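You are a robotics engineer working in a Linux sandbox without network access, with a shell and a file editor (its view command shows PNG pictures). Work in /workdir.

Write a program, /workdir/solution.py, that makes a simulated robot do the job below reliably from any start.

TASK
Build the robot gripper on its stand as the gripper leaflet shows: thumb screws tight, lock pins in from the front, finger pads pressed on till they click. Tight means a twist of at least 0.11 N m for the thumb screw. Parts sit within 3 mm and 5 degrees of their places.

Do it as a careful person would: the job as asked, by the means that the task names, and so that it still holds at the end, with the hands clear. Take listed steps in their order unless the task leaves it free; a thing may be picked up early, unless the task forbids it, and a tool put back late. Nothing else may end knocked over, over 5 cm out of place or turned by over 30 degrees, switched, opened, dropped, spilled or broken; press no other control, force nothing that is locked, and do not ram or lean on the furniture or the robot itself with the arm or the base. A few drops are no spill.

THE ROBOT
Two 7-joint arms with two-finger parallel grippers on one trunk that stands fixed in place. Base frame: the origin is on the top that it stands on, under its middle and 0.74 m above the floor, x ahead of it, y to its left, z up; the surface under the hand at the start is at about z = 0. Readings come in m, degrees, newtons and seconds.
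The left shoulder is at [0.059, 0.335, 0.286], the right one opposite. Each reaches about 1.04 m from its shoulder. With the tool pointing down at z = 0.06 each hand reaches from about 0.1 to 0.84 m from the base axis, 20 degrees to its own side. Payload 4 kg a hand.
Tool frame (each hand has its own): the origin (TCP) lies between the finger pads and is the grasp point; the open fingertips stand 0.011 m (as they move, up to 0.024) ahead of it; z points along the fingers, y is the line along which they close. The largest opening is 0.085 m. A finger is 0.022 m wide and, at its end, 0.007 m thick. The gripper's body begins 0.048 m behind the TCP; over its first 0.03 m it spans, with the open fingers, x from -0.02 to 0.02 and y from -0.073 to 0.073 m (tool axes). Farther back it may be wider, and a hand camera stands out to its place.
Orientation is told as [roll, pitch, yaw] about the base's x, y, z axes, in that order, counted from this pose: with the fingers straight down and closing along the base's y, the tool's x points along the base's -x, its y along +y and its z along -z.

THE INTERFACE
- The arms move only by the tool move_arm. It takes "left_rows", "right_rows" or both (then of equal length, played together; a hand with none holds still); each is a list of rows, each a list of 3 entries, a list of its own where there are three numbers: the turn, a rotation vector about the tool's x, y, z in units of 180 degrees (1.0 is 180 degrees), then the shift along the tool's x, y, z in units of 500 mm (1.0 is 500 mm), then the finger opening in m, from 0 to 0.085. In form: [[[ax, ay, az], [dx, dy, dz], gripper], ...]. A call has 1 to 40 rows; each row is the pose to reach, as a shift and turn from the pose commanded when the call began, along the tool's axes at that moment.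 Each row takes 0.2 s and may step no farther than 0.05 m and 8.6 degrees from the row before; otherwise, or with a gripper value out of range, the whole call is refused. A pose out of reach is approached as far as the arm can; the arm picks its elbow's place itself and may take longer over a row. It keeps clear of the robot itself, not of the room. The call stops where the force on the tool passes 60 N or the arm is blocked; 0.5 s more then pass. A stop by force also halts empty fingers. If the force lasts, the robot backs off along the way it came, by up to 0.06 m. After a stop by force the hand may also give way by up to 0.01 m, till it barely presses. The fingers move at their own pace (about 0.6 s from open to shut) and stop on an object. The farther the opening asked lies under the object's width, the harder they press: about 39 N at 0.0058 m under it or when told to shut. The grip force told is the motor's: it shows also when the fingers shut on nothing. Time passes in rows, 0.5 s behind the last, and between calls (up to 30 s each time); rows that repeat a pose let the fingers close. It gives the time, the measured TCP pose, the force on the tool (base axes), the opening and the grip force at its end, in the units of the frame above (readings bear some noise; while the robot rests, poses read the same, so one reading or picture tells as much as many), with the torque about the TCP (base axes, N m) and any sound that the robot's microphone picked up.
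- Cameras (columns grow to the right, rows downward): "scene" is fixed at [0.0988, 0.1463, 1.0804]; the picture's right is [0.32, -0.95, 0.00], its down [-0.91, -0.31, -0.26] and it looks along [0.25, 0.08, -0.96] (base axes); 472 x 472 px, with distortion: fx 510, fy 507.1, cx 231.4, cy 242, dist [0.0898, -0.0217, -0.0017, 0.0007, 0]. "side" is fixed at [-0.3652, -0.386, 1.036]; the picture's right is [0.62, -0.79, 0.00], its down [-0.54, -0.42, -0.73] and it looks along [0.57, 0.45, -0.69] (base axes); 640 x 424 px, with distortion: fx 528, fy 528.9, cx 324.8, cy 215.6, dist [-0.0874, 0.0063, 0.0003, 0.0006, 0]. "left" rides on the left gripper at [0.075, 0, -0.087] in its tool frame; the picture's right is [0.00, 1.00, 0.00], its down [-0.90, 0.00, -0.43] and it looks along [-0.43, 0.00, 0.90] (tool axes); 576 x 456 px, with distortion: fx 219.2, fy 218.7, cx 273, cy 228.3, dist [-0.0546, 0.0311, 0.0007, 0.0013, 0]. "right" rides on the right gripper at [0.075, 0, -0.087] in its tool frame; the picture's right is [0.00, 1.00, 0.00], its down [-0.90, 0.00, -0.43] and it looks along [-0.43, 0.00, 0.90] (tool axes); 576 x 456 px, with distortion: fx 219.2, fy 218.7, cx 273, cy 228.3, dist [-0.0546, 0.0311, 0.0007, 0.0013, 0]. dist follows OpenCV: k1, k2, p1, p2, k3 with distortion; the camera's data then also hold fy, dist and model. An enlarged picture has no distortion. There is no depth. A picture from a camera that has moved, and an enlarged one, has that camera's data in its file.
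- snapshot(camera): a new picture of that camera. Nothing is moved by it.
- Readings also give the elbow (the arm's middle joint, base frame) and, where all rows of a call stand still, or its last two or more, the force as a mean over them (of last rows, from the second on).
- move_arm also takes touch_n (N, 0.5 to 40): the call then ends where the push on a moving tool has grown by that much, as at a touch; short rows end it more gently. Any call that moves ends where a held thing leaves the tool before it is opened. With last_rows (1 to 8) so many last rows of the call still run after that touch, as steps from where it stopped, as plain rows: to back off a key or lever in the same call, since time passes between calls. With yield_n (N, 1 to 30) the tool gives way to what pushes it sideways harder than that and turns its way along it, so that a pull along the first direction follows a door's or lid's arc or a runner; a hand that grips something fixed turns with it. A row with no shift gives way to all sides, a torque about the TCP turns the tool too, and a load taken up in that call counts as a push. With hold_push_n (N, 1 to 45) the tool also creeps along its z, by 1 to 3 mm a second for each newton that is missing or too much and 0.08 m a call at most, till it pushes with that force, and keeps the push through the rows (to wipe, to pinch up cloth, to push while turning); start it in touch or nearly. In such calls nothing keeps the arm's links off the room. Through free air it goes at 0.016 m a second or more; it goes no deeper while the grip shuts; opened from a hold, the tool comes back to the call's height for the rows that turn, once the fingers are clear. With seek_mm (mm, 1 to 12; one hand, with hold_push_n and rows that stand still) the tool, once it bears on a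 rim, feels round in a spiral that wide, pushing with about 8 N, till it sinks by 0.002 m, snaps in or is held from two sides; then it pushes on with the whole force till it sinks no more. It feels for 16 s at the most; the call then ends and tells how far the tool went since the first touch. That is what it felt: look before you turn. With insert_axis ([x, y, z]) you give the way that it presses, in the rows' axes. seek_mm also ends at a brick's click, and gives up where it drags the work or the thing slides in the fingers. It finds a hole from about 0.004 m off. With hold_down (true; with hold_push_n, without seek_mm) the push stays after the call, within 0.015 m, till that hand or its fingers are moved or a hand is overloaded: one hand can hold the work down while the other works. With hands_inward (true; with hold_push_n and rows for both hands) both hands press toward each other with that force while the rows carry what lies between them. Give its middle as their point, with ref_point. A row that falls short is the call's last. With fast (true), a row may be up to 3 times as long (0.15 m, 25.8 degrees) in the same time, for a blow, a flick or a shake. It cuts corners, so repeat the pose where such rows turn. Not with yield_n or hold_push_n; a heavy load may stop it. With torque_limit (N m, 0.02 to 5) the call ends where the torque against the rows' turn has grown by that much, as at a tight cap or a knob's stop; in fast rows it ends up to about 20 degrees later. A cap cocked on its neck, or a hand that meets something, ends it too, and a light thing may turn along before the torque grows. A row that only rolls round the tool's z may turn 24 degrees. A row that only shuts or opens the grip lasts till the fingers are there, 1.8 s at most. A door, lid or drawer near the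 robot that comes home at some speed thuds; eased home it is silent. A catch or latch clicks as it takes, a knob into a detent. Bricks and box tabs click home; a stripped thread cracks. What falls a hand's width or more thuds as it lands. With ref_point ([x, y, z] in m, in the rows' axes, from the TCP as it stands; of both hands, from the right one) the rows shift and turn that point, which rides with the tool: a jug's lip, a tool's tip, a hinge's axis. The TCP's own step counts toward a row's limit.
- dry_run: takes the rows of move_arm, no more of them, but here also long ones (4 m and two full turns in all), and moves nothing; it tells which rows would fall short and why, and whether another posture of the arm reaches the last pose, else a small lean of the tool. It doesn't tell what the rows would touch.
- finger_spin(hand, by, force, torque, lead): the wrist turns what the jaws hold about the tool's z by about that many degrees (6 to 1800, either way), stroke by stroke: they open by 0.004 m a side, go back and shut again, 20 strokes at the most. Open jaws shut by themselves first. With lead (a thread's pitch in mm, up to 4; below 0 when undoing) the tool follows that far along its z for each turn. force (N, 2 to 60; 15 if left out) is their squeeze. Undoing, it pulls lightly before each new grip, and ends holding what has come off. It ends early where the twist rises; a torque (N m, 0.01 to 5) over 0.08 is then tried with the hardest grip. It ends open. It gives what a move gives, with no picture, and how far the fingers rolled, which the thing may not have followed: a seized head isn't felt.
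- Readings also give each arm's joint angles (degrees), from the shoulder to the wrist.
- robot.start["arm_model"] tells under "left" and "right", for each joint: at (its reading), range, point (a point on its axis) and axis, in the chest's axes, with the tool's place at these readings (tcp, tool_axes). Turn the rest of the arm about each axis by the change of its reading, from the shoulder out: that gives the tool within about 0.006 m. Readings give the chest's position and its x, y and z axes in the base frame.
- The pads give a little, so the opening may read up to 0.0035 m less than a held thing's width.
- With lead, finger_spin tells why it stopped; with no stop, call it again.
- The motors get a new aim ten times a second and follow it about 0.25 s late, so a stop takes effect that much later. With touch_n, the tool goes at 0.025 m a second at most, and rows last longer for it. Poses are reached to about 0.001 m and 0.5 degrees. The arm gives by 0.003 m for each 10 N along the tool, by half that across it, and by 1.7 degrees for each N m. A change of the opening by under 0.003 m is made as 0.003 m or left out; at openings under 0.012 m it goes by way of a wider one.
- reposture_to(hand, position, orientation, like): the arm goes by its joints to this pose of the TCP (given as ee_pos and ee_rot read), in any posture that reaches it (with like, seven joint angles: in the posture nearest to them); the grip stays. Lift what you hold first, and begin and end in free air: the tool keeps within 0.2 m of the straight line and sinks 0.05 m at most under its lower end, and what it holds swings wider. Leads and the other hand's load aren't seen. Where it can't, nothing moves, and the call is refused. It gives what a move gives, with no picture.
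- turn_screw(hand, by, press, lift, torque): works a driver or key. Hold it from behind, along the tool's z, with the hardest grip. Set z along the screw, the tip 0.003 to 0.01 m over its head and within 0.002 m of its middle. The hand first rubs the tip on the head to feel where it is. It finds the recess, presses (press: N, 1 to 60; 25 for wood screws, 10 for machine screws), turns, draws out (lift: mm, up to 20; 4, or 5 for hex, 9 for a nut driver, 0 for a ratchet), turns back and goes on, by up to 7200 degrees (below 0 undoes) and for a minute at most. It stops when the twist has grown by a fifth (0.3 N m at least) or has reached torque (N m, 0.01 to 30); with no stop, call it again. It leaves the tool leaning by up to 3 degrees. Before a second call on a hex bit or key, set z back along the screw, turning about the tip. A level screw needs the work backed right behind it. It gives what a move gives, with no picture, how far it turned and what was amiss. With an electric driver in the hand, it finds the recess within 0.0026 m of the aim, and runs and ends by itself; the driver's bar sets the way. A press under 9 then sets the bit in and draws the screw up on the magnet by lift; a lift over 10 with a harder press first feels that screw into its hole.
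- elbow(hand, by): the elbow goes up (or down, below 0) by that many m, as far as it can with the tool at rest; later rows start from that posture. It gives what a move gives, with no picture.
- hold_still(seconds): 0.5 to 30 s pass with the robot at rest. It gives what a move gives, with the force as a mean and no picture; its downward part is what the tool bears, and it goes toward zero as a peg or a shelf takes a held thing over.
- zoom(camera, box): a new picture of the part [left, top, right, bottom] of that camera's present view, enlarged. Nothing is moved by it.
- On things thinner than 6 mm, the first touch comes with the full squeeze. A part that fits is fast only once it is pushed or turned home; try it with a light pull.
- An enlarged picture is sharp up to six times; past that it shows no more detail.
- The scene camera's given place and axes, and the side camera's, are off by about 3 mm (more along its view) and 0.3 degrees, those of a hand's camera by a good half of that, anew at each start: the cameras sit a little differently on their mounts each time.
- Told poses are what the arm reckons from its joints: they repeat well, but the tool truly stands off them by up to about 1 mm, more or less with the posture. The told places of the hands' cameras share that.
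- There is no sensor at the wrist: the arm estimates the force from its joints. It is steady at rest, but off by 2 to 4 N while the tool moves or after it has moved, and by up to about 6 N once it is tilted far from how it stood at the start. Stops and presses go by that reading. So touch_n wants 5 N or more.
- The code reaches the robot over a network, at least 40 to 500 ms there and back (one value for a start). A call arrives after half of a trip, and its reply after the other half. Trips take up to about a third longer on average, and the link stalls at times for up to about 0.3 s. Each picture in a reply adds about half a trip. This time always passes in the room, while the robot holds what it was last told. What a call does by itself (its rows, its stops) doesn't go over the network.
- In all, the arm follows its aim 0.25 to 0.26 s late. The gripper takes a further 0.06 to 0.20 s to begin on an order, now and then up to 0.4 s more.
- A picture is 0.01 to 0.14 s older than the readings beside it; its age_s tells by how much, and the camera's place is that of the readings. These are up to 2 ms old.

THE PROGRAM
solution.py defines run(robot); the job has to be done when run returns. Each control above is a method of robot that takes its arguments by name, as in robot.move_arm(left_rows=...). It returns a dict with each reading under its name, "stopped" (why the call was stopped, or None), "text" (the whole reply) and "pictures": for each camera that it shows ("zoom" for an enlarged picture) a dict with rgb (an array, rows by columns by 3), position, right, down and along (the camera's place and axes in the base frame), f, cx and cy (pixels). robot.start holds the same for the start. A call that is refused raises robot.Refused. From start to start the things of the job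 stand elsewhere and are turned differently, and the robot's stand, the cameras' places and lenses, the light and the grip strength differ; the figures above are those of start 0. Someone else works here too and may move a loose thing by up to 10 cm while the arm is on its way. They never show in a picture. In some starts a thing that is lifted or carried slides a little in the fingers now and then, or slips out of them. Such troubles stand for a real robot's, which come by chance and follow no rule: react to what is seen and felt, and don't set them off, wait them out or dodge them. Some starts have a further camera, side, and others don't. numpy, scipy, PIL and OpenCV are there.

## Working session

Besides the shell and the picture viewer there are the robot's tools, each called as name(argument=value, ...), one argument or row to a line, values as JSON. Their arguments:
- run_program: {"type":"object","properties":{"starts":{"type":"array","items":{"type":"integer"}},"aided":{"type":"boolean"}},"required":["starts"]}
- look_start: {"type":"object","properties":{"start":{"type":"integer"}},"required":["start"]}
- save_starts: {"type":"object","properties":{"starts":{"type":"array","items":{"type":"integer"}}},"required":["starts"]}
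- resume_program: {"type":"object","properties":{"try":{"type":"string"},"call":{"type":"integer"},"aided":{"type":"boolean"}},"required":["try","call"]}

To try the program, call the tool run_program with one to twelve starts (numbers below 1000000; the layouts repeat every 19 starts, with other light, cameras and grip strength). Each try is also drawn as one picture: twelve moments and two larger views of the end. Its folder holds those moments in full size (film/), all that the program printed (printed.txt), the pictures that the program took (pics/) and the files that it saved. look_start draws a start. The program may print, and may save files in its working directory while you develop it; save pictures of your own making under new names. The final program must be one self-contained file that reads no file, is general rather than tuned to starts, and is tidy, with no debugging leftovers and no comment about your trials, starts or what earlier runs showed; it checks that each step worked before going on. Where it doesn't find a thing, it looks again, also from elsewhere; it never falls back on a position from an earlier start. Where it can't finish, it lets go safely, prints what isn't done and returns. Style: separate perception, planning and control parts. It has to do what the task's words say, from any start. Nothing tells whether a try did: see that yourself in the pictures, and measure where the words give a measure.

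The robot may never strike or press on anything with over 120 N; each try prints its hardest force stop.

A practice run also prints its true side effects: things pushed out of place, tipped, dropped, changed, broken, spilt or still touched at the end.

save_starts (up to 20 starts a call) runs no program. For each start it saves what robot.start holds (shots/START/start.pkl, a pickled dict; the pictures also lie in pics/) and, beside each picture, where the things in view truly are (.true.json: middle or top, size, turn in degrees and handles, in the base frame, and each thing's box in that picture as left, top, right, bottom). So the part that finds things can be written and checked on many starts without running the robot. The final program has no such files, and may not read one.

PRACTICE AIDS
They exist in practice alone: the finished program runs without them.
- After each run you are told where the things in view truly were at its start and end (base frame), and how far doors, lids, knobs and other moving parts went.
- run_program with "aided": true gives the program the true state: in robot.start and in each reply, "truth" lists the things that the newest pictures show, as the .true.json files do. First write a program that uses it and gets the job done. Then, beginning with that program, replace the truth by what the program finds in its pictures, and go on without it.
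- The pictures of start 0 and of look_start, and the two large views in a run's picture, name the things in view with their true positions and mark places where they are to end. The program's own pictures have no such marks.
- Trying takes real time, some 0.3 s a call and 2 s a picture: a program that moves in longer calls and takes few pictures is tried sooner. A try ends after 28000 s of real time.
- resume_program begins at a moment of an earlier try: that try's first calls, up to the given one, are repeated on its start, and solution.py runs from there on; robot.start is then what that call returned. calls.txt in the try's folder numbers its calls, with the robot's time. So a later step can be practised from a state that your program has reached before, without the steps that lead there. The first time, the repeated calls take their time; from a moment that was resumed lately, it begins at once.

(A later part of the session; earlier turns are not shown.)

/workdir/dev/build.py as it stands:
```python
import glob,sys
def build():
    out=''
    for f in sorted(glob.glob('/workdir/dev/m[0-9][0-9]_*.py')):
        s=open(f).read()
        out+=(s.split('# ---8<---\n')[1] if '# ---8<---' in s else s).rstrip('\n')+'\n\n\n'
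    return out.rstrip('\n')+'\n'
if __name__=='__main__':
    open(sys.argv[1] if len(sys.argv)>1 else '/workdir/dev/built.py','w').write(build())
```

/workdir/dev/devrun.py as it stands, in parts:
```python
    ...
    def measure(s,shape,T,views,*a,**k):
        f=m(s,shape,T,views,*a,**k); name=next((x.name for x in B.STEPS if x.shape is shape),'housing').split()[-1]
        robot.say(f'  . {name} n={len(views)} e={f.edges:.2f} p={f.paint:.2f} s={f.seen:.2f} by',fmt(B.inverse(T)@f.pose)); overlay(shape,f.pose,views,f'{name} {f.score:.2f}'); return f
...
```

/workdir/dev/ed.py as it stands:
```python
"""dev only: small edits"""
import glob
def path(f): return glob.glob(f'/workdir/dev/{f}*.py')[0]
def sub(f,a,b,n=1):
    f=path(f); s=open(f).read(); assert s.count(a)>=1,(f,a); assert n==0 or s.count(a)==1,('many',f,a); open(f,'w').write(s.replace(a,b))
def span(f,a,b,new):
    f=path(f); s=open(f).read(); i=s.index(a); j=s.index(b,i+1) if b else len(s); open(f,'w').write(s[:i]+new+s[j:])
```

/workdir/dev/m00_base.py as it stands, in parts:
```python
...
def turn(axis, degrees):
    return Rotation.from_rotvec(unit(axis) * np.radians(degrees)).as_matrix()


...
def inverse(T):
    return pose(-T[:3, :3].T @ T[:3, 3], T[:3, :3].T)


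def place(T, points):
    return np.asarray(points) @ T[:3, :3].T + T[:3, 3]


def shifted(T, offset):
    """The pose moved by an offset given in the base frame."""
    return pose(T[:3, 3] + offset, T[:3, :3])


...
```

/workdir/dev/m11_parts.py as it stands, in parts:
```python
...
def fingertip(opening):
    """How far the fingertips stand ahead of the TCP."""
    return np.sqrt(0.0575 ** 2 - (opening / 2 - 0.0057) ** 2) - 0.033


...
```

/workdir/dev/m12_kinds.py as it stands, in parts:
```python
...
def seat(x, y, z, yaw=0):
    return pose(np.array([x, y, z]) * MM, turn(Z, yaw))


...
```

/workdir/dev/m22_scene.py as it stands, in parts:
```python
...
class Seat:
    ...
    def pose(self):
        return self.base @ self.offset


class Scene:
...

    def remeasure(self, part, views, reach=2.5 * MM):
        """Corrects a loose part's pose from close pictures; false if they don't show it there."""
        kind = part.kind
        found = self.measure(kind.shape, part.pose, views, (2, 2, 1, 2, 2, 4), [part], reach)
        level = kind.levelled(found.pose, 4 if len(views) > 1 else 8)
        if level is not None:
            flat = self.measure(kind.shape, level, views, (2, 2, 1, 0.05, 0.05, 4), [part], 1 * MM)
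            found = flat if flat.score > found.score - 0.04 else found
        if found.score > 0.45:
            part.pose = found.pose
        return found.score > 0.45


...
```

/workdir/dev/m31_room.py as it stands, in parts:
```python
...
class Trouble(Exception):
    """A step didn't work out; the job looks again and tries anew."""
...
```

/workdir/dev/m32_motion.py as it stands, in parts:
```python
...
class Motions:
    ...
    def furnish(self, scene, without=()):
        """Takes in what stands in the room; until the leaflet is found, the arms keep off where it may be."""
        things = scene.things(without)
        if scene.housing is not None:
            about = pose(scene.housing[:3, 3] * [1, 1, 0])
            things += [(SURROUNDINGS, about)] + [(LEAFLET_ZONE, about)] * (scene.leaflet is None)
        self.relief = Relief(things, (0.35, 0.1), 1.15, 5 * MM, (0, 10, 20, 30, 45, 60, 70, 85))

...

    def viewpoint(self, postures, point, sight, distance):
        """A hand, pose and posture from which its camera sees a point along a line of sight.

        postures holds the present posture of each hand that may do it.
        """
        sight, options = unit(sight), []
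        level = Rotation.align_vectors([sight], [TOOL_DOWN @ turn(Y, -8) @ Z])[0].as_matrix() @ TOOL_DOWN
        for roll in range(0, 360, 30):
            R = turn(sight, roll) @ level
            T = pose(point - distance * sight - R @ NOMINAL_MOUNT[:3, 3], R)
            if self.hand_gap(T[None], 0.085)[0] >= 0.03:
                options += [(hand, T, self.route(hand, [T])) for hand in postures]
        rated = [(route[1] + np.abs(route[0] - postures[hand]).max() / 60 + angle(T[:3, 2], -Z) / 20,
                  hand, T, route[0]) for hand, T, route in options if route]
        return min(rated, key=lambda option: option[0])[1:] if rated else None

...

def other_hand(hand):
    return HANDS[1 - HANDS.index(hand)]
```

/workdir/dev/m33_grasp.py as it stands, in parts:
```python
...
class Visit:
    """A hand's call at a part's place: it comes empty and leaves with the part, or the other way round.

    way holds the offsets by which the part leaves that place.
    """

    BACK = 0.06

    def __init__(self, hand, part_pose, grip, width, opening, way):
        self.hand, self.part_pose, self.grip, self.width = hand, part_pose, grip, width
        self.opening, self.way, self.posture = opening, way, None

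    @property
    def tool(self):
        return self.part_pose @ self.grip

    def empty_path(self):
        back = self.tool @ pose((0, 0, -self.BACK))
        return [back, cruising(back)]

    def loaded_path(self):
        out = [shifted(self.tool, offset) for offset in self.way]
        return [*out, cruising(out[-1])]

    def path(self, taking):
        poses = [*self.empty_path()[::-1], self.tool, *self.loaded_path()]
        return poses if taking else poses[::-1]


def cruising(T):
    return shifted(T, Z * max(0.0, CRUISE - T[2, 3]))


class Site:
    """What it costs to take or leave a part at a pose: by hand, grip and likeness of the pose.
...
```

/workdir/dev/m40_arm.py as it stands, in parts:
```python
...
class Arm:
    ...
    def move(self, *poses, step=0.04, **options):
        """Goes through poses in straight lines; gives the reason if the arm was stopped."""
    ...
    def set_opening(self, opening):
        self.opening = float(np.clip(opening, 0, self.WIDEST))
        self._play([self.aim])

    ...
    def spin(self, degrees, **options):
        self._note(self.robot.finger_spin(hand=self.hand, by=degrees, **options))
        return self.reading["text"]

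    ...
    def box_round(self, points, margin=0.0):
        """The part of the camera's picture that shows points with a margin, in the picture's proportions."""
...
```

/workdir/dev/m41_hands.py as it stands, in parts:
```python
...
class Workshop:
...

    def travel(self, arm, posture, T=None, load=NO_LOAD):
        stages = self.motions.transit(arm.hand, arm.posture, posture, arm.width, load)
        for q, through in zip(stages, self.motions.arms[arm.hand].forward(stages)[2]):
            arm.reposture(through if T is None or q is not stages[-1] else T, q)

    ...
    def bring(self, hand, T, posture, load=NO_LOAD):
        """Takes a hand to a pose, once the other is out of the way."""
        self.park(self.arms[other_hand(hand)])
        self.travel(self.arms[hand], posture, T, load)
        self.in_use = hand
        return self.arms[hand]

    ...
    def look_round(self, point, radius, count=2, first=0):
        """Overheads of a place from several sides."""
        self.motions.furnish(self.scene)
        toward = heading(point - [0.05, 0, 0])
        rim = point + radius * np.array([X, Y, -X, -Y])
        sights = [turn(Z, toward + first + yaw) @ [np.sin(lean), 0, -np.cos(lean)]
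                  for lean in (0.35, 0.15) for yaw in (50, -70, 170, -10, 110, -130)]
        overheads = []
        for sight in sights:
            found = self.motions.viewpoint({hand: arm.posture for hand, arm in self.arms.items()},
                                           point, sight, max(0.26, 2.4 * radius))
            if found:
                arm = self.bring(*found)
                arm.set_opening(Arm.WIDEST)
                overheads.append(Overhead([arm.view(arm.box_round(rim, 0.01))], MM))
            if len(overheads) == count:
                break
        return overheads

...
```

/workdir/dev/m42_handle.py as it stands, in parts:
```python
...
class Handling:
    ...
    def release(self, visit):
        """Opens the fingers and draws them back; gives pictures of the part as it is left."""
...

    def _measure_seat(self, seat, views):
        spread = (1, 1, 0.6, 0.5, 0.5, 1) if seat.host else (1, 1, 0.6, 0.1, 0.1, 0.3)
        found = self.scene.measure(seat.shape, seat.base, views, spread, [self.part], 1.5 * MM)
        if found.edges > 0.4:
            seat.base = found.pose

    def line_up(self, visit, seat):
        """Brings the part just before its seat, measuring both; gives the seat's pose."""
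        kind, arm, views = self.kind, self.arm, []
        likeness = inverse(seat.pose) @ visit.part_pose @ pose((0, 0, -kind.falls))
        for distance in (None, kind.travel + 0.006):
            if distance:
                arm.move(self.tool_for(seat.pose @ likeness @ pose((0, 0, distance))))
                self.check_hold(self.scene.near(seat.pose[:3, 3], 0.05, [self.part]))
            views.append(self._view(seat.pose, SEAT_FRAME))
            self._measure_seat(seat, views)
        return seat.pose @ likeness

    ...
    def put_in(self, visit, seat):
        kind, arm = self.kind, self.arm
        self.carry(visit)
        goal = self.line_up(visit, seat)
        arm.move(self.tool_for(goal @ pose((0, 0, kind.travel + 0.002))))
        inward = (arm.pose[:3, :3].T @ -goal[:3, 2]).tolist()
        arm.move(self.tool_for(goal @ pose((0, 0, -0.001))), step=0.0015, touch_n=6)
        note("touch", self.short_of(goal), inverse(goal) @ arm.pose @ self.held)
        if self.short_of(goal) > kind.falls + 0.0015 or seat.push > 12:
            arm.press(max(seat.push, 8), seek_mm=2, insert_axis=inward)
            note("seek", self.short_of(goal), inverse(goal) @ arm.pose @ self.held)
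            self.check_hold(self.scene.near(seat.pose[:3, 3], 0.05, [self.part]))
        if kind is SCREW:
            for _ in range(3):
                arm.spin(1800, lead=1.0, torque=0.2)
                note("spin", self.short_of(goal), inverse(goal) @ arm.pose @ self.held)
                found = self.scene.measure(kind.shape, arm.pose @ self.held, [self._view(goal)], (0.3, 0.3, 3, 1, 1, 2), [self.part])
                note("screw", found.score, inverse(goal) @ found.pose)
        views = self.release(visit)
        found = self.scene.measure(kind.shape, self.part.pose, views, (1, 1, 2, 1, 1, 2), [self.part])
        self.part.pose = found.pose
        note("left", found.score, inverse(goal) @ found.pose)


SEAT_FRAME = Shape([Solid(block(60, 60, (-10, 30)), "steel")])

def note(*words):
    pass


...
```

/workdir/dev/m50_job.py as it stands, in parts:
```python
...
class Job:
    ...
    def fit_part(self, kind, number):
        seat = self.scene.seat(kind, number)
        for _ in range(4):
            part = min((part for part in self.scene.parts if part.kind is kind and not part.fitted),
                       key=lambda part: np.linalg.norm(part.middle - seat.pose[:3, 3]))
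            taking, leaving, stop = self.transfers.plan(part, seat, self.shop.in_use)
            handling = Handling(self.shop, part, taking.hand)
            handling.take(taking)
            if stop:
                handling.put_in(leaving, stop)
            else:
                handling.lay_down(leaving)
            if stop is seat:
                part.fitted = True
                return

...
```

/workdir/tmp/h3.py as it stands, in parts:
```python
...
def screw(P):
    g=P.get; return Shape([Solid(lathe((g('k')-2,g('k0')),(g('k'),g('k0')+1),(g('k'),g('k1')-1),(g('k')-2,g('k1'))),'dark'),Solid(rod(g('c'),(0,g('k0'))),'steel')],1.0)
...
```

run_program(
  starts=[0],
)

```text
start 0: the program ran to its end; ended at 496 s after 152 calls; force stops 0; side effects: none; picture: runs/012_start0/film.png
truly, at the start (base frame, m): jaw rack middle [0.533, 0.571, 0.018], turned 80.0 degrees; gripper finger middle [0.327, 0.562, 0.042], turned -77.0 degrees; lock pin middle [0.209, 0.519, 0.026], turned -77.0 degrees; jaw sensor middle [0.299, 0.375, 0.033], turned -77.0 degrees; jaw rack middle [0.29, 0.257, 0.019], turned 115.0 degrees; gripper finger middle [0.415, 0.092, 0.042], turned 45.0 degrees; lock pin middle [0.309, 0.07, 0.026], turned -91.0 degrees; jaw sensor middle [0.363, -0.092, 0.033], turned -91.0 degrees; jaw pinion middle [0.228, 0.676, 0.012], turned -72.0 degrees; gripper cover middle [0.428, -0.043, 0.019], turned -91.0 degrees; wrist camera middle [0.223, -0.012, 0.01], turned 179.0 degrees; finger pad middle [0.232, 0.372, 0.019], turned -77.0 degrees; thumb screw middle [0.288, 0.426, 0.027], turned 103.0 degrees; finger pad middle [0.302, -0.098, 0.019], turned 65.0 degrees; thumb screw middle [0.364, -0.04, 0.027], turned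 89.0 degrees; right parts board middle [0.36, -0.01, 0.018], turned -91.0 degrees
truly, at the end (base frame, m): jaw rack middle [0.365, 0.257, 0.076], turned 90.0 degrees; gripper finger middle [0.327, 0.562, 0.042], turned -77.0 degrees; lock pin middle [0.209, 0.519, 0.026], turned -77.0 degrees; jaw sensor middle [0.299, 0.375, 0.033], turned -77.0 degrees; jaw rack middle [0.351, 0.262, 0.076], turned -91.0 degrees; gripper finger middle [0.415, 0.092, 0.042], turned 45.0 degrees; lock pin middle [0.309, 0.07, 0.026], turned -91.0 degrees; jaw sensor middle [0.363, -0.092, 0.033], turned -91.0 degrees; jaw pinion middle [0.358, 0.26, 0.07], turned -154.0 degrees; gripper cover middle [0.359, 0.26, 0.073], turned -90.0 degrees; wrist camera middle [0.223, -0.012, 0.01], turned 179.0 degrees; finger pad middle [0.232, 0.372, 0.019], turned -77.0 degrees; thumb screw middle [0.358, 0.324, 0.081], turned 95.0 degrees; finger pad middle [0.302, -0.098, 0.019], turned 65.0 degrees; thumb screw middle [0.364, -0.04, 0.027], turned 89.0 degrees; left parts board middle [0.277, 0.454, 0.018], turned -77.0 degrees
calls 152 cpu 20
```

```bash
cd /workdir; W=420 dev/lg 012_start0 '==== rack 1' | grep -v 'n=[123] e=0.[789]'; dev/ov 012_start0 108 152 4 0.6
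```

```text
==== rack 1 (state_59) cpu 9
== plan rack left w=11.9 tilt 0>0 to=seat grip <0.00 0.00 42.01 | 127.3 -127.3 0.0> 0.3s
  . rack n=1 e=0.68 p=1.00 s=1.00 by <1.46 1.68 0.55 | 4.4 -1.0 -1.0>
#82 move l n10 d15.0 g0 touch=6 > 357.4 224.9 100.1 | -0.2 -0.3 179.8 F -0.9 -1.2 1.3 w12.0  STOP row 10 touch
  * touch -0.0005832 <-0.45 -0.08 -0.58 | -0.2 -0.2 0.0>
  * left 0.7459 <-0.41 -0.25 -0.28 | -0.1 -0.1 -0.0>
==== cover 0 (state_88) cpu 12
== plan cover left w=54.0 tilt 1>0 to=seat grip <0.00 0.00 18.91 | 0.0 180.0 0.0> 1.2s
#109 move l n19 d27.0 g0 touch=6 > 357.5 260.4 100.1 | 0.1 0.0 -90.0 F -1.9 0.4 1.9 w54.0  STOP row 13 touch
  * touch 0.01192 <-0.08 0.03 11.92 | -0.0 -0.2 -0.2>
#110 move l n5 d0.0 g0 hold_=8 seek_=2 > 357.9 260.0 88.3 | 0.1 0.2 -90.1 F 1.1 0.4 8.1 w54.0  the left: [0.0, 0.0, -0.0006]
  * seek 0.0001161 <0.26 0.43 0.12 | -0.0 -0.0 -0.3>
  * left 0.866 <0.28 0.50 -0.27 | 0.1 -0.1 -0.1>
==== thumb screw 0 (state_117) cpu 17
== plan thumb screw left w=19.9 tilt 7>7 to=seat grip <0.00 -1.89 44.14 | -123.7 -123.7 -7.6> 1.0s
#138 move l n10 d14.0 g0 touch=6 > 358.6 322.5 113.1 | 0.0 6.7 -75.2 F -0.7 0.1 1.0 w19.2  STOP row 8 touch
  * touch 0.006509 <0.37 0.18 6.51 | 0.1 -0.1 -0.2>
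#139 move l n5 d0.0 g0 hold_=8 seek_=2 > 358.5 322.4 112.9 | 0.1 6.5 -76.0 F -1.2 2.1 9.0 w19.2  the left: [-0.0001, 0.0, -0.0002]
  * seek 0.006302 <0.34 -0.04 6.30 | -0.1 -0.2 -1.0>
#141 fing l  by=1800 lead=1.0 torqu=0.2 > 357.8 323.4 109.5 | 5.0 -3.7 48.6 F -1.7 -0.8 1.9 w29.3  fingers rolled: 776.0 strokes: 8
  * spin 0.003467 <2.54 5.98 3.47 | -0.6 -14.2 123.0>
  . screw n=1 e=0.63 p=0.87 s=0.93 by <-0.15 -0.21 0.79 | 0.1 -0.5 0.3>
  * screw 0.6325 <2.71 5.83 4.27 | -0.0 -14.4 123.3>
#143 fing l  by=1800 lead=1.0 torqu=0.2 > 358.1 322.9 107.3 | 0.8 5.8 -71.1 F -0.2 -0.8 0.3 w28.8  fingers rolled: 840.0 strokes: 8
  * spin 0.0006894 <0.53 0.17 0.69 | -0.7 -0.9 3.8>
  * screw 0.6486 <0.46 0.19 1.90 | -0.3 -0.8 3.9>
#145 fing l  by=1800 lead=1.0 torqu=0.2 > 358.2 322.6 107.1 | -1.0 -5.8 109.8 F 0.9 0.0 1.0 w28.8  fingers rolled: 219.0 strokes: 4 stopped: the twist at the wrist rose to the torque asked for
  * spin 0.001142 <-0.07 6.14 1.14 | 0.8 19.3 -174.1>
  . screw n=1 e=0.67 p=0.75 s=0.93 by <0.04 -0.17 0.75 | 0.3 -0.2 0.1>
  * screw 0.6071 <-0.12 6.13 1.91 | 0.6 18.8 -174.0>
  . screw n=2 e=0.65 p=1.00 s=1.00 by <0.01 -0.32 0.17 | 0.8 -0.3 0.2>
  * left 0.6549 <-0.10 6.41 1.38 | 0.5 18.0 -174.1>
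```

View /workdir/tmp/a.png

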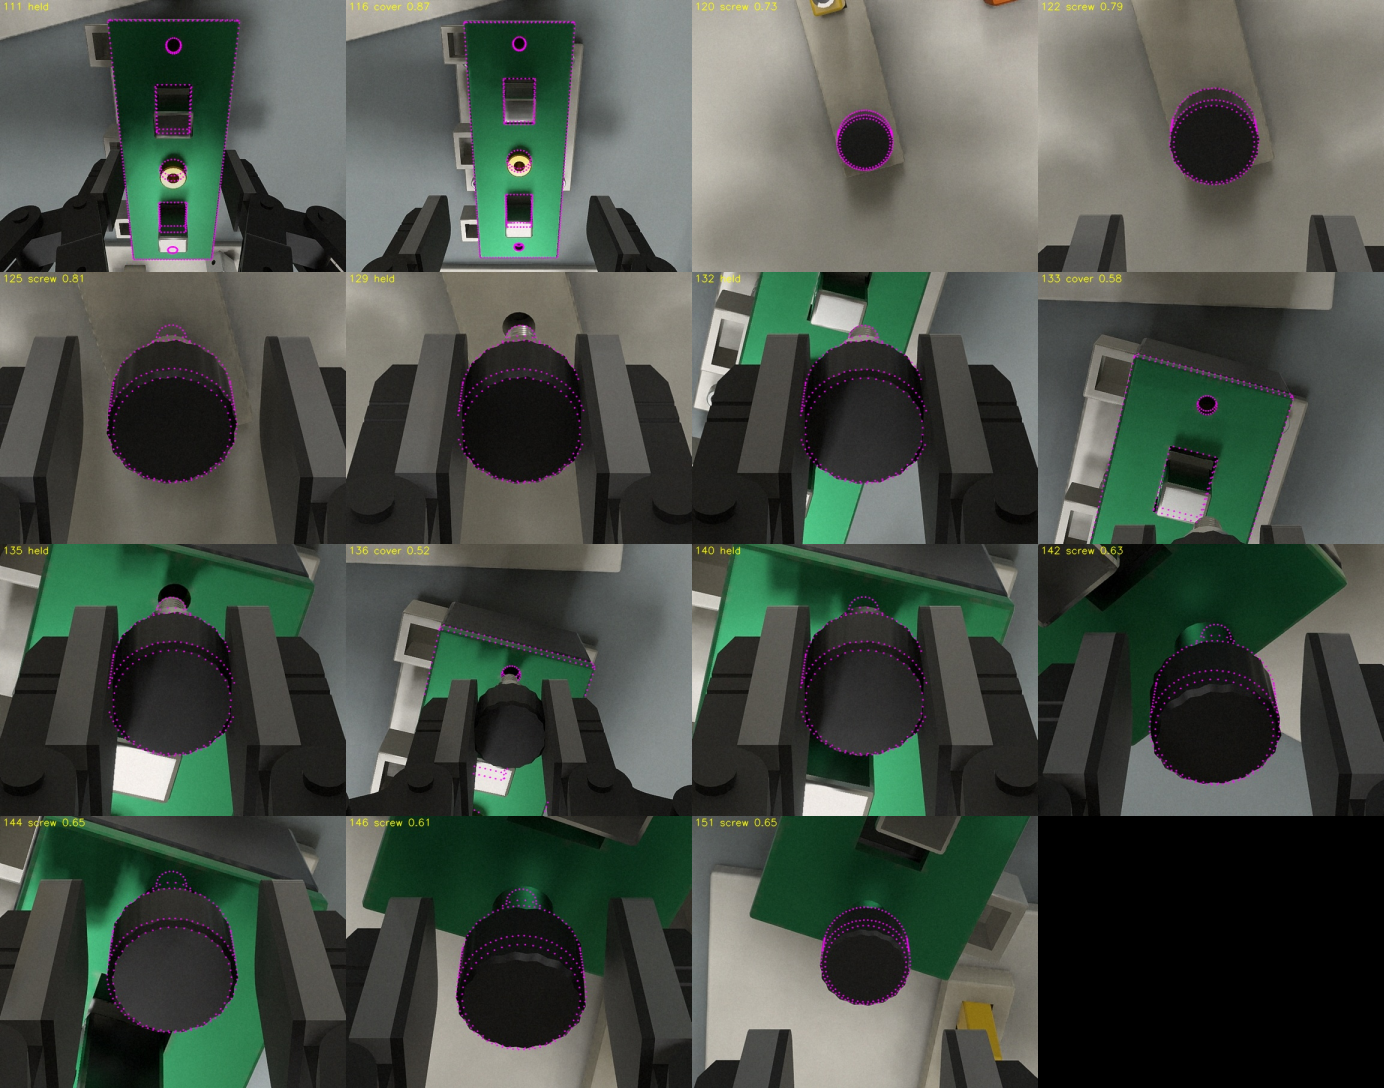

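```bash
cd /workdir; python - <<'EOF'
import sys; sys.path.insert(0,'dev')
from ed import *
span('m42','        if kind is SCREW:\n            for _ in range(3)','        views = self.release(visit)','')
sub('m42','''SEAT_FRAME = ''','''def tighten(shop, screw, seat):
    """Turns a screw that stands in its hole down till it is tight, holding it high to keep off the post."""
    grip = pose((0, 0, 0.0295 + fingertip(0.02)), TOOL_DOWN)
    tools = [seat.pose @ pose(rotation=turn(Z, yaw)) @ grip for yaw in range(0, 360, 30)]
    shop.motions.furnish(shop.scene)
    hand, tool, posture = shop.motions.reach(shop.postures, tools)
    arm, views = shop.bring(hand, cruising(tool), posture), []
    arm.set_opening(0.03)
    offset = inverse(seat.pose) @ tool
    for height in (None, 0.04):
        if height:
            arm.move(shifted(seat.pose @ offset, height * Z))
        views.append(arm.view(arm.box_round(place(seat.pose, SEAT_FRAME.corners))))
        shop.scene.measure_seat(seat, views)
    for _ in range(6):
        view = arm.view(arm.box_round(place(seat.pose, SCREW.shape.corners), 0.012))
        screw.pose = shop.scene.measure(SCREW.shape, screw.pose, [view], (0.3, 0.3, 3, 3, 3, 0.1), [screw]).pose
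        proud = (inverse(seat.pose) @ screw.pose)[2, 3]
        note("proud", proud, inverse(seat.pose) @ screw.pose)
        arm.move(pose((seat.pose @ offset)[:3, 3] + max(proud - 0.003, 0) * Z, arm.aim[:3, :3]), step=0.01)
        if "twist" in arm.spin(720, lead=0.7, torque=0.18):
            break
        screw.pose = screw.pose @ pose((0, 0, -0.002))
    view = arm.view(arm.box_round(place(seat.pose, SCREW.shape.corners), 0.012))
    screw.pose = shop.scene.measure(SCREW.shape, seat.pose, [view], (0.3, 0.3, 3, 1, 1, 0.1), [screw]).pose
    note("tight", inverse(seat.pose) @ screw.pose)
    arm.move(cruising(arm.aim))


SEAT_FRAME = ''')
span('m42','    def _measure_seat(','    def line_up(','')
sub('m42','self._measure_seat(seat, views)','self.scene.measure_seat(seat, views, [self.part])')
sub('m22','''    def remeasure(''','''    def measure_seat(self, seat, views, without=()):
        spread = (1, 1, 0.6, 0.5, 0.5, 1) if seat.host else (1, 1, 0.6, 0.1, 0.1, 0.3)
        found = self.measure(seat.shape, seat.base, views, spread, [*without, seat.host], 1.5 * MM)
        if found.edges > 0.4:
            seat.base = found.pose

    def remeasure(''')
sub('m32','''    def viewpoint(''','''    def reach(self, postures, tools):
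        """The hand, pose and posture that suit best for coming down to any one of some poses."""
        routes = [(hand, T, self.route(hand, [cruising(T), T])) for hand in postures for T in tools]
        rated = [(route[1] + np.abs(route[0] - postures[hand]).max() / 60, hand, T, route[0])
                 for hand, T, route in routes if route]
        if not rated:
            raise Trouble("no arm reaches there")
        return min(rated, key=lambda option: option[0])[1:]

    def viewpoint(''')
sub('m33','''def cruising(T):
    return shifted(T, Z * max(0.0, CRUISE - T[2, 3]))


''','')
sub('m32','''def other_hand(''','''def cruising(T):
    return shifted(T, Z * max(0.0, CRUISE - T[2, 3]))


def other_hand(''')
sub('m41','''    def travel(''','''    @property
    def postures(self):
        return {hand: arm.posture for hand, arm in self.arms.items()}

    def travel(''')
sub('m41','''self.motions.viewpoint({hand: arm.posture for hand, arm in self.arms.items()},
                                           point,''','self.motions.viewpoint(self.postures, point,')
sub('m50','''                part.fitted = True
''','''                if kind is SCREW:
                    tighten(self.shop, part, seat)
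                part.fitted = True
''')
EOF
cat > solution.py <<'EOF'
import sys; sys.path.insert(0,'/workdir/dev')
import devrun
def run(robot): devrun.run(robot,resume='/workdir/runs/012_start0/state_117.pkl')
EOF
```

```text
(no output)
```

resume_program(
  try="012_start0",
  call=117,
)

```text
start 0: the program ran to its end; ended at 880 s after 184 calls; force stops 0; side effects: lock pin is still touched; picture: runs/013_start0/film.png
truly, at the start (base frame, m): jaw rack middle [0.533, 0.571, 0.018], turned 80.0 degrees; gripper finger middle [0.327, 0.562, 0.042], turned -77.0 degrees; lock pin middle [0.209, 0.519, 0.026], turned -77.0 degrees; jaw sensor middle [0.299, 0.375, 0.033], turned -77.0 degrees; jaw rack middle [0.29, 0.257, 0.019], turned 115.0 degrees; gripper finger middle [0.415, 0.092, 0.042], turned 45.0 degrees; lock pin middle [0.309, 0.07, 0.026], turned -91.0 degrees; jaw sensor middle [0.363, -0.092, 0.033], turned -91.0 degrees; jaw pinion middle [0.228, 0.676, 0.012], turned -72.0 degrees; gripper cover middle [0.428, -0.043, 0.019], turned -91.0 degrees; wrist camera middle [0.223, -0.012, 0.01], turned 179.0 degrees; finger pad middle [0.232, 0.372, 0.019], turned -77.0 degrees; thumb screw middle [0.288, 0.426, 0.027], turned 103.0 degrees; finger pad middle [0.302, -0.098, 0.019], turned 65.0 degrees; thumb screw middle [0.364, -0.04, 0.027], turned 89.0 degrees; right parts board middle [0.36, -0.01, 0.018], turned -91.0 degrees
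truly, at the end (base frame, m): jaw rack middle [0.365, 0.252, 0.076], turned 89.0 degrees; gripper finger middle [0.358, 0.232, 0.109], turned 89.0 degrees; lock pin middle [0.177, 0.512, 0.201], turned -78.0 degrees; jaw sensor middle [0.298, 0.374, 0.033], turned -77.0 degrees; jaw rack middle [0.351, 0.269, 0.076], turned -90.0 degrees; gripper finger middle [0.358, 0.29, 0.109], turned -90.0 degrees; lock pin middle [0.351, 0.296, 0.085], turned -90.0 degrees; jaw sensor middle [0.363, -0.092, 0.033], turned -91.0 degrees; jaw pinion middle [0.358, 0.26, 0.07], turned 177.0 degrees; gripper cover middle [0.358, 0.26, 0.073], turned -90.0 degrees; wrist camera middle [0.223, -0.012, 0.01], turned 179.0 degrees; finger pad middle [0.231, 0.371, 0.019], turned -77.0 degrees; thumb screw middle [0.358, 0.324, 0.081], turned 96.0 degrees; finger pad middle [0.302, -0.098, 0.019], turned 65.0 degrees; thumb screw middle [0.358, 0.196, 0.081], turned 141.0 degrees; left parts board middle [0.275, 0.453, 0.018], turned -77.0 degrees
0/built.py", line 2050, in put_in
    self.carry(visit)
    ~~~~~~~~~~^^^^^^^
  File "/workdir/runs/013_start0/built.py", line 2005, in carry
    self.shop.bring(visit.hand, visit.loaded_path()[-1], visit.posture, load)
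    ~~~~~~~~~~~~~~~^^^^^^^^^^^^^^^^^^^^^^^^^^^^^^^^^^^^^^^^^^^^^^^^^^^^^^^^^^
  File "/workdir/runs/013_start0/built.py", line 1859, in bring
    self.travel(self.arms[hand], posture, T, load)
    ~~~~~~~~~~~^^^^^^^^^^^^^^^^^^^^^^^^^^^^^^^^^^^
  File "/workdir/runs/013_start0/built.py", line 1849, in travel
    arm.reposture(through if T is None or q is not stages[-1] else T, q)
    ~~~~~~~~~~~~~^^^^^^^^^^^^^^^^^^^^^^^^^^^^^^^^^^^^^^^^^^^^^^^^^^^^^^^
  File "/workdir/runs/013_start0/built.py", line 1786, in reposture
    raise Trouble(f"the arm can't take that way ({refusal})") from refusal
built.Trouble: the arm can't take that way (it found no way there; nothing moved)

calls 301 cpu 20
```

```bash
cd /workdir; W=330 dev/lg 013_start0 . Traceback | grep -v 'n=[123] e=0.[789]'; grep -B8 REFUSED runs/013_start0/log.txt | cut -c1-200
```

```text
==== thumb screw 0 (state_117) cpu 0
== plan thumb screw left w=19.9 tilt 7>7 to=seat grip <0.00 -1.89 44.14 | -123.7 -123.7 -7.6> 1.0s
#138 move l n10 d14.0 g0 touch=6 > 358.3 322.3 113.0 | 0.0 6.6 -74.8 F -0.6 -1.2 0.9 w19.2  STOP row 8 touch
  * touch 0.006055 <-0.08 -0.13 6.05 | 0.1 -0.0 0.2>
  * left 0.8665 <-0.12 0.02 6.10 | 0.3 -0.0 0.3>
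  * proud 0.005127 <0.14 0.08 5.13 | -0.6 0.2 105.2>
#152 fing l  by=720 lead=0.7 torqu=0.18 > 357.7 324.7 117.8 | 0.3 0.3 120.1 F 0.7 -0.2 -0.1 w29.5  fingers rolled: 720.0 strokes: 5
  * proud 0.003948 <0.10 0.24 3.95 | -0.1 -0.6 105.2>
#155 fing l  by=720 lead=0.7 torqu=0.18 > 357.4 325.0 116.6 | -0.3 0.1 -59.6 F 0.6 1.0 0.3 w29.5  fingers rolled: 720.0 strokes: 5
  * proud 0.001284 <-0.06 0.08 1.28 | 0.1 0.1 105.2>
#158 fing l  by=720 lead=0.7 torqu=0.18 > 358.0 324.1 115.7 | 0.8 0.3 89.5 F -0.9 -0.3 0.0 w29.3  fingers rolled: 561.0 strokes: 6 stopped: the twist at the wrist rose to the torque asked for
  * tight <-0.00 0.02 0.17 | -0.0 -0.2 0.0>
==== thumb screw 1 (state_160) cpu 4
== plan thumb screw left w=19.9 tilt 0>0 to=seat grip <0.00 0.00 44.35 | 127.3 127.3 0.0> 0.8s
#181 move l n10 d14.0 g0 touch=6 > 358.2 196.0 113.6 | 0.0 -0.2 -75.0 F -2.0 -0.8 3.3 w19.9  STOP row 8 touch
  * touch 0.006151 <0.18 -0.33 6.15 | 0.1 0.0 0.1>
  * left 0.8623 <0.15 0.12 6.74 | -0.2 0.1 -0.1>
  * proud 0.006701 <0.24 -1.05 6.70 | -1.7 -0.7 -75.0>
#195 fing l  by=720 lead=0.7 torqu=0.18 > 358.3 196.7 118.8 | 0.2 -0.8 89.9 F -0.4 -1.8 -1.3 w29.3  fingers rolled: 720.0 strokes: 5
  * proud 0.005125 <0.29 -0.83 5.12 | -0.4 0.4 -75.1>
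#198 fing l  by=720 lead=0.7 torqu=0.18 > 358.5 196.1 116.8 | 1.0 -1.0 89.6 F -0.6 0.4 2.3 w29.3  fingers rolled: 720.0 strokes: 6
  * proud 0.002881 <0.31 -0.88 2.88 | -0.5 0.4 -75.1>
#201 fing l  by=720 lead=0.7 torqu=0.18 > 358.5 196.5 115.5 | 1.4 -0.4 66.7 F -0.4 -2.0 0.5 w29.3  fingers rolled: 543.0 strokes: 6 stopped: the twist at the wrist rose to the torque asked for
  * tight <0.12 -0.24 2.61 | 0.2 0.2 -0.0>
==== finger 0 (state_203) cpu 8
== plan finger left w=18.8 tilt 0>0 to=seat grip <11.50 0.00 57.39 | 0.0 180.0 0.0> 1.3s
  * touch -0.0001143 <-0.20 -0.69 -0.11 | -0.2 0.2 0.2>
  * left 0.8554 <-1.10 -0.87 0.72 | -0.3 1.2 0.3>
==== finger 1 (state_230) cpu 11
== plan finger left w=18.8 tilt 0>0 to=seat grip <11.50 0.00 57.39 | 0.0 180.0 0.0> 0.5s
  * touch 3.352e-05 <0.18 0.02 0.03 | -0.1 -0.1 0.2>
  * left 0.8699 <-0.15 0.07 0.54 | 0.0 0.7 0.2>
==== lock pin 0 (state_258) cpu 14
== plan lock pin left w=12.8 tilt 0>14 to=seat grip <0.00 -20.01 18.00 | -69.3 -69.3 -69.3> 0.9s
  . held <-0.82 0.00 3.33 | -0.0 -3.2 0.2> (True,)
#279 move l n20 d30.0 g0 touch=6 > 302.2 299.6 108.0 | -14.1 3.1 -0.4 F -1.1 1.5 2.0 w12.7  STOP row 9 touch
  * touch 0.02283 <-0.52 0.05 22.83 | -0.0 0.0 0.2>
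#280 move l n5 d0.0 g0 hold_=20 seek_=2 > 332.0 300.3 105.0 | -14.0 6.4 -0.9 F -1.9 -0.6 0.0 w12.7  the left: [0.0292, 0.001, -0.0036] STOP row 5 sank/held
  * seek -0.00559 <0.95 3.90 -5.59 | 3.3 -0.3 0.1>
  . held <-0.88 0.01 4.79 | -0.0 -3.4 -0.1> (True,)
  . pin n=2 e=0.47 p=1.00 s=0.32 by <0.38 0.92 0.91 | -0.1 0.4 -0.0>
  * left 0.294 <1.38 8.62 -6.41 | -0.1 0.0 -0.0>
==== lock pin 1 (state_287) cpu 18
== plan lock pin left w=12.8 tilt 15>1 to=seat grip <0.00 -20.01 18.00 | -69.3 -69.3 -69.3> 0.8s
  . held <-0.98 -0.00 3.56 | 0.0 -2.6 0.3> (True,)
#301 reposture_to REFUSED it found no way there; nothing moved
  . pin n=3 e=0.82 p=0.94 s=0.50 by <-0.41 0.26 0.07 | -0.7 -0.3 -0.1>
  . pin n=3 e=0.81 p=1.00 s=0.51 by <-0.05 0.23 0.04 | -0.0 0.1 -0.0>
#296 move l n1 d0.6 g24  > 186.5 516.6 44.9 | -7.6 0.1 12.6 F -0.3 0.2 -0.5 w23.5  
#297 move l n1 d0.0 g0  > 186.2 517.4 44.6 | -7.6 0.1 12.6 F 0.0 0.3 -1.2 w12.7  
#298 move l n6 d33.0 g0 touch=25 > 153.6 508.9 45.3 | -7.6 0.1 12.7 F 1.0 -0.5 -0.6 w12.7  
#299 zoom
  . held <-0.98 -0.00 3.56 | 0.0 -2.6 0.3> (True,)
#300 move l n5 d174.8 g0  > 153.6 509.1 219.8 | -7.5 0.1 12.6 F -0.6 -0.7 -0.2 w12.7  
#301 reposture_to REFUSED it found no way there; nothing moved
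```

```bash
cd /workdir; ALL=1 dev/lg 013_start0 '==== lock pin 0' '==== lock pin 1' | cut -c1-170; grep -A3 'lock pin 1' runs/013_start0/log.txt | tail -2 | cut -c1-200; dev/ov 013_start0 260 287 4 0.6
```

```text
==== lock pin 0 (state_258) cpu 14
== plan lock pin left w=12.8 tilt 0>14 to=seat grip <0.00 -20.01 18.00 | -69.3 -69.3 -69.3> 0.9s
#259 repo l   > 284.5 70.5 219.8 | 0.1 0.1 -0.4 F 0.1 -0.7 1.4 w24.0 q=[46, 11, -4, 112, 1, 58, 131] 
#260 move l n1 d0.0 g24  > 284.6 70.7 220.0 | 0.1 0.1 -0.3 F 0.0 -0.6 1.4 w24.0  
  . pin n=1 e=0.81 p=0.92 s=0.50 by <0.68 0.03 -1.32 | -0.0 -0.1 0.0>
  . pin n=1 e=0.82 p=0.93 s=0.50 by <-0.03 -0.04 -0.04 | 0.0 0.1 -0.0>
#262 move l n3 d114.7 g24  > 286.0 80.4 106.2 | -7.2 0.1 -0.5 F 0.7 -1.5 2.0 w24.0  
  . pin n=2 e=0.84 p=1.00 s=0.50 by <-0.42 -0.25 -0.03 | 0.1 -0.1 -0.1>
  . pin n=2 e=0.84 p=1.00 s=0.50 by <-0.02 -0.24 -0.09 | 0.0 0.0 -0.0>
#264 move l n1 d30.5 g24  > 285.6 76.6 75.0 | -7.2 0.1 -0.4 F 0.1 -0.9 0.6 w24.0  
#265 move l n8 d30.0 g24 touch=8 > 286.4 72.9 45.6 | -7.3 0.0 -0.5 F 0.1 -1.0 1.2 w24.0  
  . pin n=3 e=0.85 p=1.00 s=0.50 by <-0.17 -0.35 -0.11 | 0.3 0.1 -0.1>
  . pin n=3 e=0.85 p=1.00 s=0.50 by <-0.01 -0.23 -0.09 | 0.0 -0.0 -0.0>
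#267 move l n1 d0.6 g24  > 286.3 72.6 44.8 | -7.3 0.0 -0.5 F -0.3 -0.1 1.5 w24.0  
#268 move l n1 d0.0 g0  > 286.4 72.6 44.9 | -7.3 0.0 -0.5 F -0.2 -0.3 1.4 w12.7  
#269 move l n6 d33.0 g0 touch=25 > 253.1 73.4 45.4 | -7.3 0.0 -0.5 F -0.6 -1.2 0.2 w12.7  
  . held <-0.82 0.00 3.33 | -0.0 -3.2 0.2> (True,)
#271 move l n5 d174.9 g0  > 253.4 73.9 219.7 | -7.3 0.0 -0.4 F -0.1 1.1 -0.7 w12.7  
#272 repo l   > 293.0 299.7 219.8 | -13.6 -0.1 0.3 F -0.1 -0.6 1.7 w12.7 q=[0, -3, 10, 129, -16, 57, -161] 
  . held <-0.03 0.04 0.04 | -0.0 -0.0 0.0> (False,)
  . finger n=1 e=0.77 p=0.90 s=0.31 by <0.78 -0.39 0.01 | -0.0 0.0 -0.0>
#275 move l n3 d111.8 g0  > 292.0 300.1 108.2 | -14.1 3.1 -0.4 F 0.9 0.5 1.9 w12.7  
  . held <-0.03 0.03 0.04 | -0.0 -0.0 0.0> (False,)
  . finger n=2 e=0.75 p=1.00 s=0.31 by <-0.06 -0.01 -0.17 | 0.1 -0.0 -0.0>
#278 move l n1 d3.9 g0  > 296.4 299.7 108.1 | -14.1 3.1 -0.4 F -0.9 0.5 0.3 w12.7  
#279 move l n20 d30.0 g0 touch=6 > 302.2 299.6 108.0 | -14.1 3.1 -0.4 F -1.1 1.5 2.0 w12.7  STOP row 9 touch
  * touch 0.02283 <-0.52 0.05 22.83 | -0.0 0.0 0.2>
#280 move l n5 d0.0 g0 hold_=20 seek_=2 > 332.0 300.3 105.0 | -14.0 6.4 -0.9 F -1.9 -0.6 0.0 w12.7  the left: [0.0292, 0.001, -0.0036] STOP row 5 sank/held
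  * seek -0.00559 <0.95 3.90 -5.59 | 3.3 -0.3 0.1>
  . held <-0.88 0.01 4.79 | -0.0 -3.4 -0.1> (True,)
#282 move l n1 d0.0 g18  > 332.3 300.4 105.1 | -14.0 6.4 -0.9 F -0.1 -0.4 0.4 w17.5  
#284 move l n2 d20.0 g18  > 334.1 306.0 124.4 | -14.0 6.3 -1.0 F -1.6 -2.0 -1.9 w17.5  
#285 move l n2 d40.0 g18  > 339.6 315.0 163.1 | -14.1 6.5 -0.8 F 0.0 -1.5 -2.3 w17.5  
#287 move l n2 d57.1 g18  > 338.9 315.5 220.6 | -14.1 6.4 -0.8 F -0.5 -0.3 0.5 w17.5  
  . pin n=2 e=0.47 p=1.00 s=0.32 by <0.38 0.92 0.91 | -0.1 0.4 -0.0>
  * left 0.294 <1.38 8.62 -6.41 | -0.1 0.0 -0.0>
#288 repo l   > 181.9 534.3 219.8 | -15.1 0.1 12.8 F 0.6 -1.0 0.5 w17.5 q=[-63, 6, 7, 120, -10, 67, -117] 
#289 move l n1 d0.0 g24  > 181.9 534.2 219.8 | -15.1 0.1 12.8 F 0.9 -1.1 0.4 w23.5  
```

View /workdir/tmp/a.png

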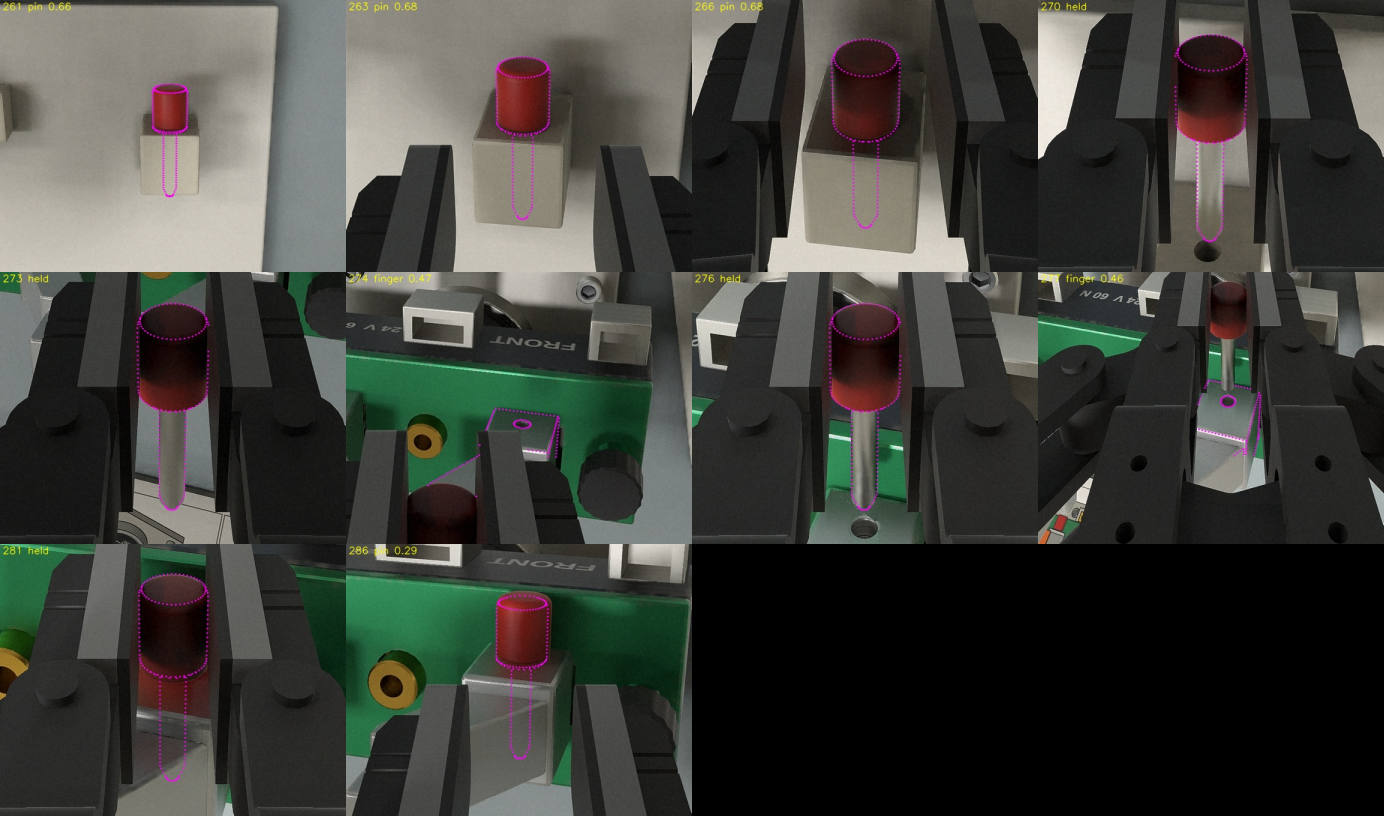

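```bash
cd /workdir; ls runs/013_start0 runs/013_start0/pics | head -30; ls runs/013_start0/pics | tail -4; sed -n 1,77p dev/meas.py; df -h /workdir | tail -1; du -sh runs
```

```text
runs/013_start0:
built.py
calls.txt
film
film.png
log.txt
ov
pics
printed.txt
solution.py
state_117.pkl
state_160.pkl
state_203.pkl
state_230.pkl
state_258.pkl
state_287.pkl

runs/013_start0/pics:
148_zoom.json
148_zoom.png
150_zoom.json
150_zoom.png
153_zoom.json
153_zoom.png
158_zoom.json
158_zoom.png
162_zoom.json
162_zoom.png
163_zoom.json
163_zoom.png
338_zoom.json
338_zoom.png
342_zoom.json
342_zoom.png
"""dimension fitting from saved pictures"""
import sys,pickle; sys.path.insert(0,'/workdir/dev')
from old_view import *
np.set_printoptions(precision=2,suppress=True,linewidth=200)
def campose(p): 
    R=np.array([p['right'],p['down'],p['along']]).T; u,_,v=np.linalg.svd(R); return pose(p['position'],u@v)
MOUNT=pose([.07547,.00067,-.0875],Rotation.from_euler('xyz',[-25.5,0,90],degrees=True).as_matrix()@turn(Z,0.07))
def load(f,idx,corr=np.eye(4)):
    P=pickle.load(open(f,'rb'))['pics']; out=[]
    for i in idx:
        v=View(P[i]['pic'],pose(*P[i]['pose'])@MOUNT@corr); v.rec=P[i]; out.append(v)
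    return out
def draw(v,items,scale=1.0,crop=None):
    im=cv2.resize(v.rgb[...,::-1],None,fx=scale,fy=scale,interpolation=cv2.INTER_CUBIC).copy()
    for k,(sh,T) in enumerate(items):
        _,p,a,w=sh.outline(place(inverse(T),v.eye)); P=place(T,p); ok=v.open_to(P,[o for o in items if o[1] is not T])
        px=(v.project(P[ok])[0]+0.5)*scale-0.5
        for q,ww in zip(px,w[ok]): cv2.circle(im,(int(q[0]*16),int(q[1]*16)),14,[(255,0,255),(255,255,0),(0,0,255)][k%3],-1,cv2.LINE_AA,4)
    return im
def mont(ims,out,cols):
    h=max(i.shape[0] for i in ims);w=max(i.shape[1] for i in ims)
    M=np.zeros((h*((len(ims)+cols-1)//cols),w*cols,3),np.uint8)
    for k,i in enumerate(ims): M[k//cols*h:k//cols*h+i.shape[0],k%cols*w:k%cols*w+i.shape[1]]=i
    cv2.imwrite(out,M)
def twist(T,x,c):
    R=Rotation.from_rotvec(x[3:6]).as_matrix(); return pose(c+R@(T[:3,3]-c)+x[:3],R@T[:3,:3])
def fitdims(make,P,free,T,views,sig=(3,3,2,2,1.5,1,1,.7,.5,.4,.3,.25,.2,.2,.2),pv=0.5,mount=None,tilt=0.3,psig=1.0,others=(),verbose=True):
    """make(P)->Shape; pv per-view translation prior in mm; mount: (t mm, r deg) prior to fit shared camera correction"""
    P=dict(P); P0=dict(P); n=len(free); nv=len(views); base=[v.camera.copy() for v in views]
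    N=6+n+6+3*nv; acc=np.zeros(N); C=np.eye(4)
    for it,s in enumerate(sig):
        s*=MM; sh=make(P); ds=[]
        use=s<=1.6*MM
        for k in free if use else []:
            for e in (0.002,-0.002,0.0005):
                Q=dict(P); Q[k]+=e; d=make(Q)
                if len(d.edges)==len(sh.edges): break
            ds.append((d,e))
        c=place(T,sh.middle); H=np.zeros((N,N)); g=np.zeros(N); sc=[];rs=[]
        for iv,v in enumerate(views):
            eye=place(inverse(T),v.eye); ch,p,a,w=sh.outline(eye); W=place(T,p); ok=v.open_to(W,others)
            ch,p,a,w,W=ch[ok],p[ok],a[ok],w[ok],W[ok]
            off,st,way,raw=v.matches(W,a@T[:3,:3].T,3*s)
            k=st*np.sqrt(raw)*np.exp(-0.5*(off/s)**2); tot=k.sum(1); r=(k*off).sum(1)/(tot+1e-9); conf=tot/(tot+0.7)
            J=np.zeros((len(W),N)); J[:,:3]=way; J[:,3:6]=np.cross(W-c,way)
            for i,(d,e) in enumerate(ds):
                if len(d.edges)!=len(sh.edges): continue
                pd=d.outline(eye,ch)[1]; dd=(pd-p)/e
                bad=np.linalg.norm(dd,axis=1)>12*MM
                if bad.any():
                    from scipy.spatial import cKDTree
                    j=cKDTree(d.edges[:,:3]+0.2*MM*(d.edges[:,6:9]+d.edges[:,9:12])).query(sh.edges[ch,:3]+0.2*MM*(sh.edges[ch,6:9]+sh.edges[ch,9:12]))[1]
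                    dd=(d.outline(eye,j)[1]-p)/e; dd[np.linalg.norm(dd,axis=1)>12*MM]=0
                J[:,6+i]=np.sum((dd@T[:3,:3].T)*way,1)
            Rc=v.camera[:3,:3]; wc=way@Rc; pc=(W-v.eye)@Rc
            J[:,6+n:9+n]=-wc; J[:,9+n:12+n]=-np.cross(pc,wc); J[:,12+n+3*iv:15+n+3*iv]=-way
            ww=w*conf/(0.4*MM+s)**2*0.5
            H+=J.T@(J*ww[:,None]); g+=J.T@(ww*r); sc.append((w*(st*np.exp(-0.5*(off/s)**2)).max(1)).sum()/w.sum()); rs.append(np.sqrt((w*conf*r*r).sum()/(w*conf).sum())/MM)
        mt,mr=mount or (1e-4,1e-5)
        pr=np.r_[[20*MM]*3,np.radians([tilt,tilt,20]),[psig]*n,[mt*MM]*3,np.radians([mr]*3),[pv*MM]*(3*nv)]
        x=np.linalg.solve(H+np.diag(pr**-2.),g-acc/pr**2); acc+=x
        T=twist(T,x,c)
        for i,k in enumerate(free): P[k]+=x[6+i]
        C=pose(acc[6+n:9+n],Rotation.from_rotvec(acc[9+n:12+n]).as_matrix())
        for iv,v in enumerate(views): v.camera=shifted(base[iv]@C,acc[12+n+3*iv:15+n+3*iv])
    sd=np.sqrt(np.diag(np.linalg.inv(H+np.diag(pr**-2.))))
    if verbose:
        print('T',T[:3,3]*1000,Rotation.from_matrix(T[:3,:3]).as_euler('xyz',degrees=True)); print('score',np.array(sc),'rms',np.array(rs))
        print('  '.join(f'{k}={P[k]:.2f}({sd[6+i]:.2f})' for i,k in enumerate(free)))
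        if mount: print('mount',acc[6+n:9+n]*1000,np.degrees(acc[9+n:12+n]),sd[6+n:9+n]*1000)
        print('per view',(acc[12+n:].reshape(-1,3)*1000).round(1).tolist())
    return P,T,C
def tri(views,pix):
    A=np.zeros((3,3));b=np.zeros(3)
    for v,p in zip(views,pix):
        d=unit(v.rays(p)); M=np.eye(3)-np.outer(d,d); A+=M;b+=M@v.eye
    return np.linalg.solve(A,b)
/dev/vda        252G  2.6G   79G   4% /
1.1G	runs
```

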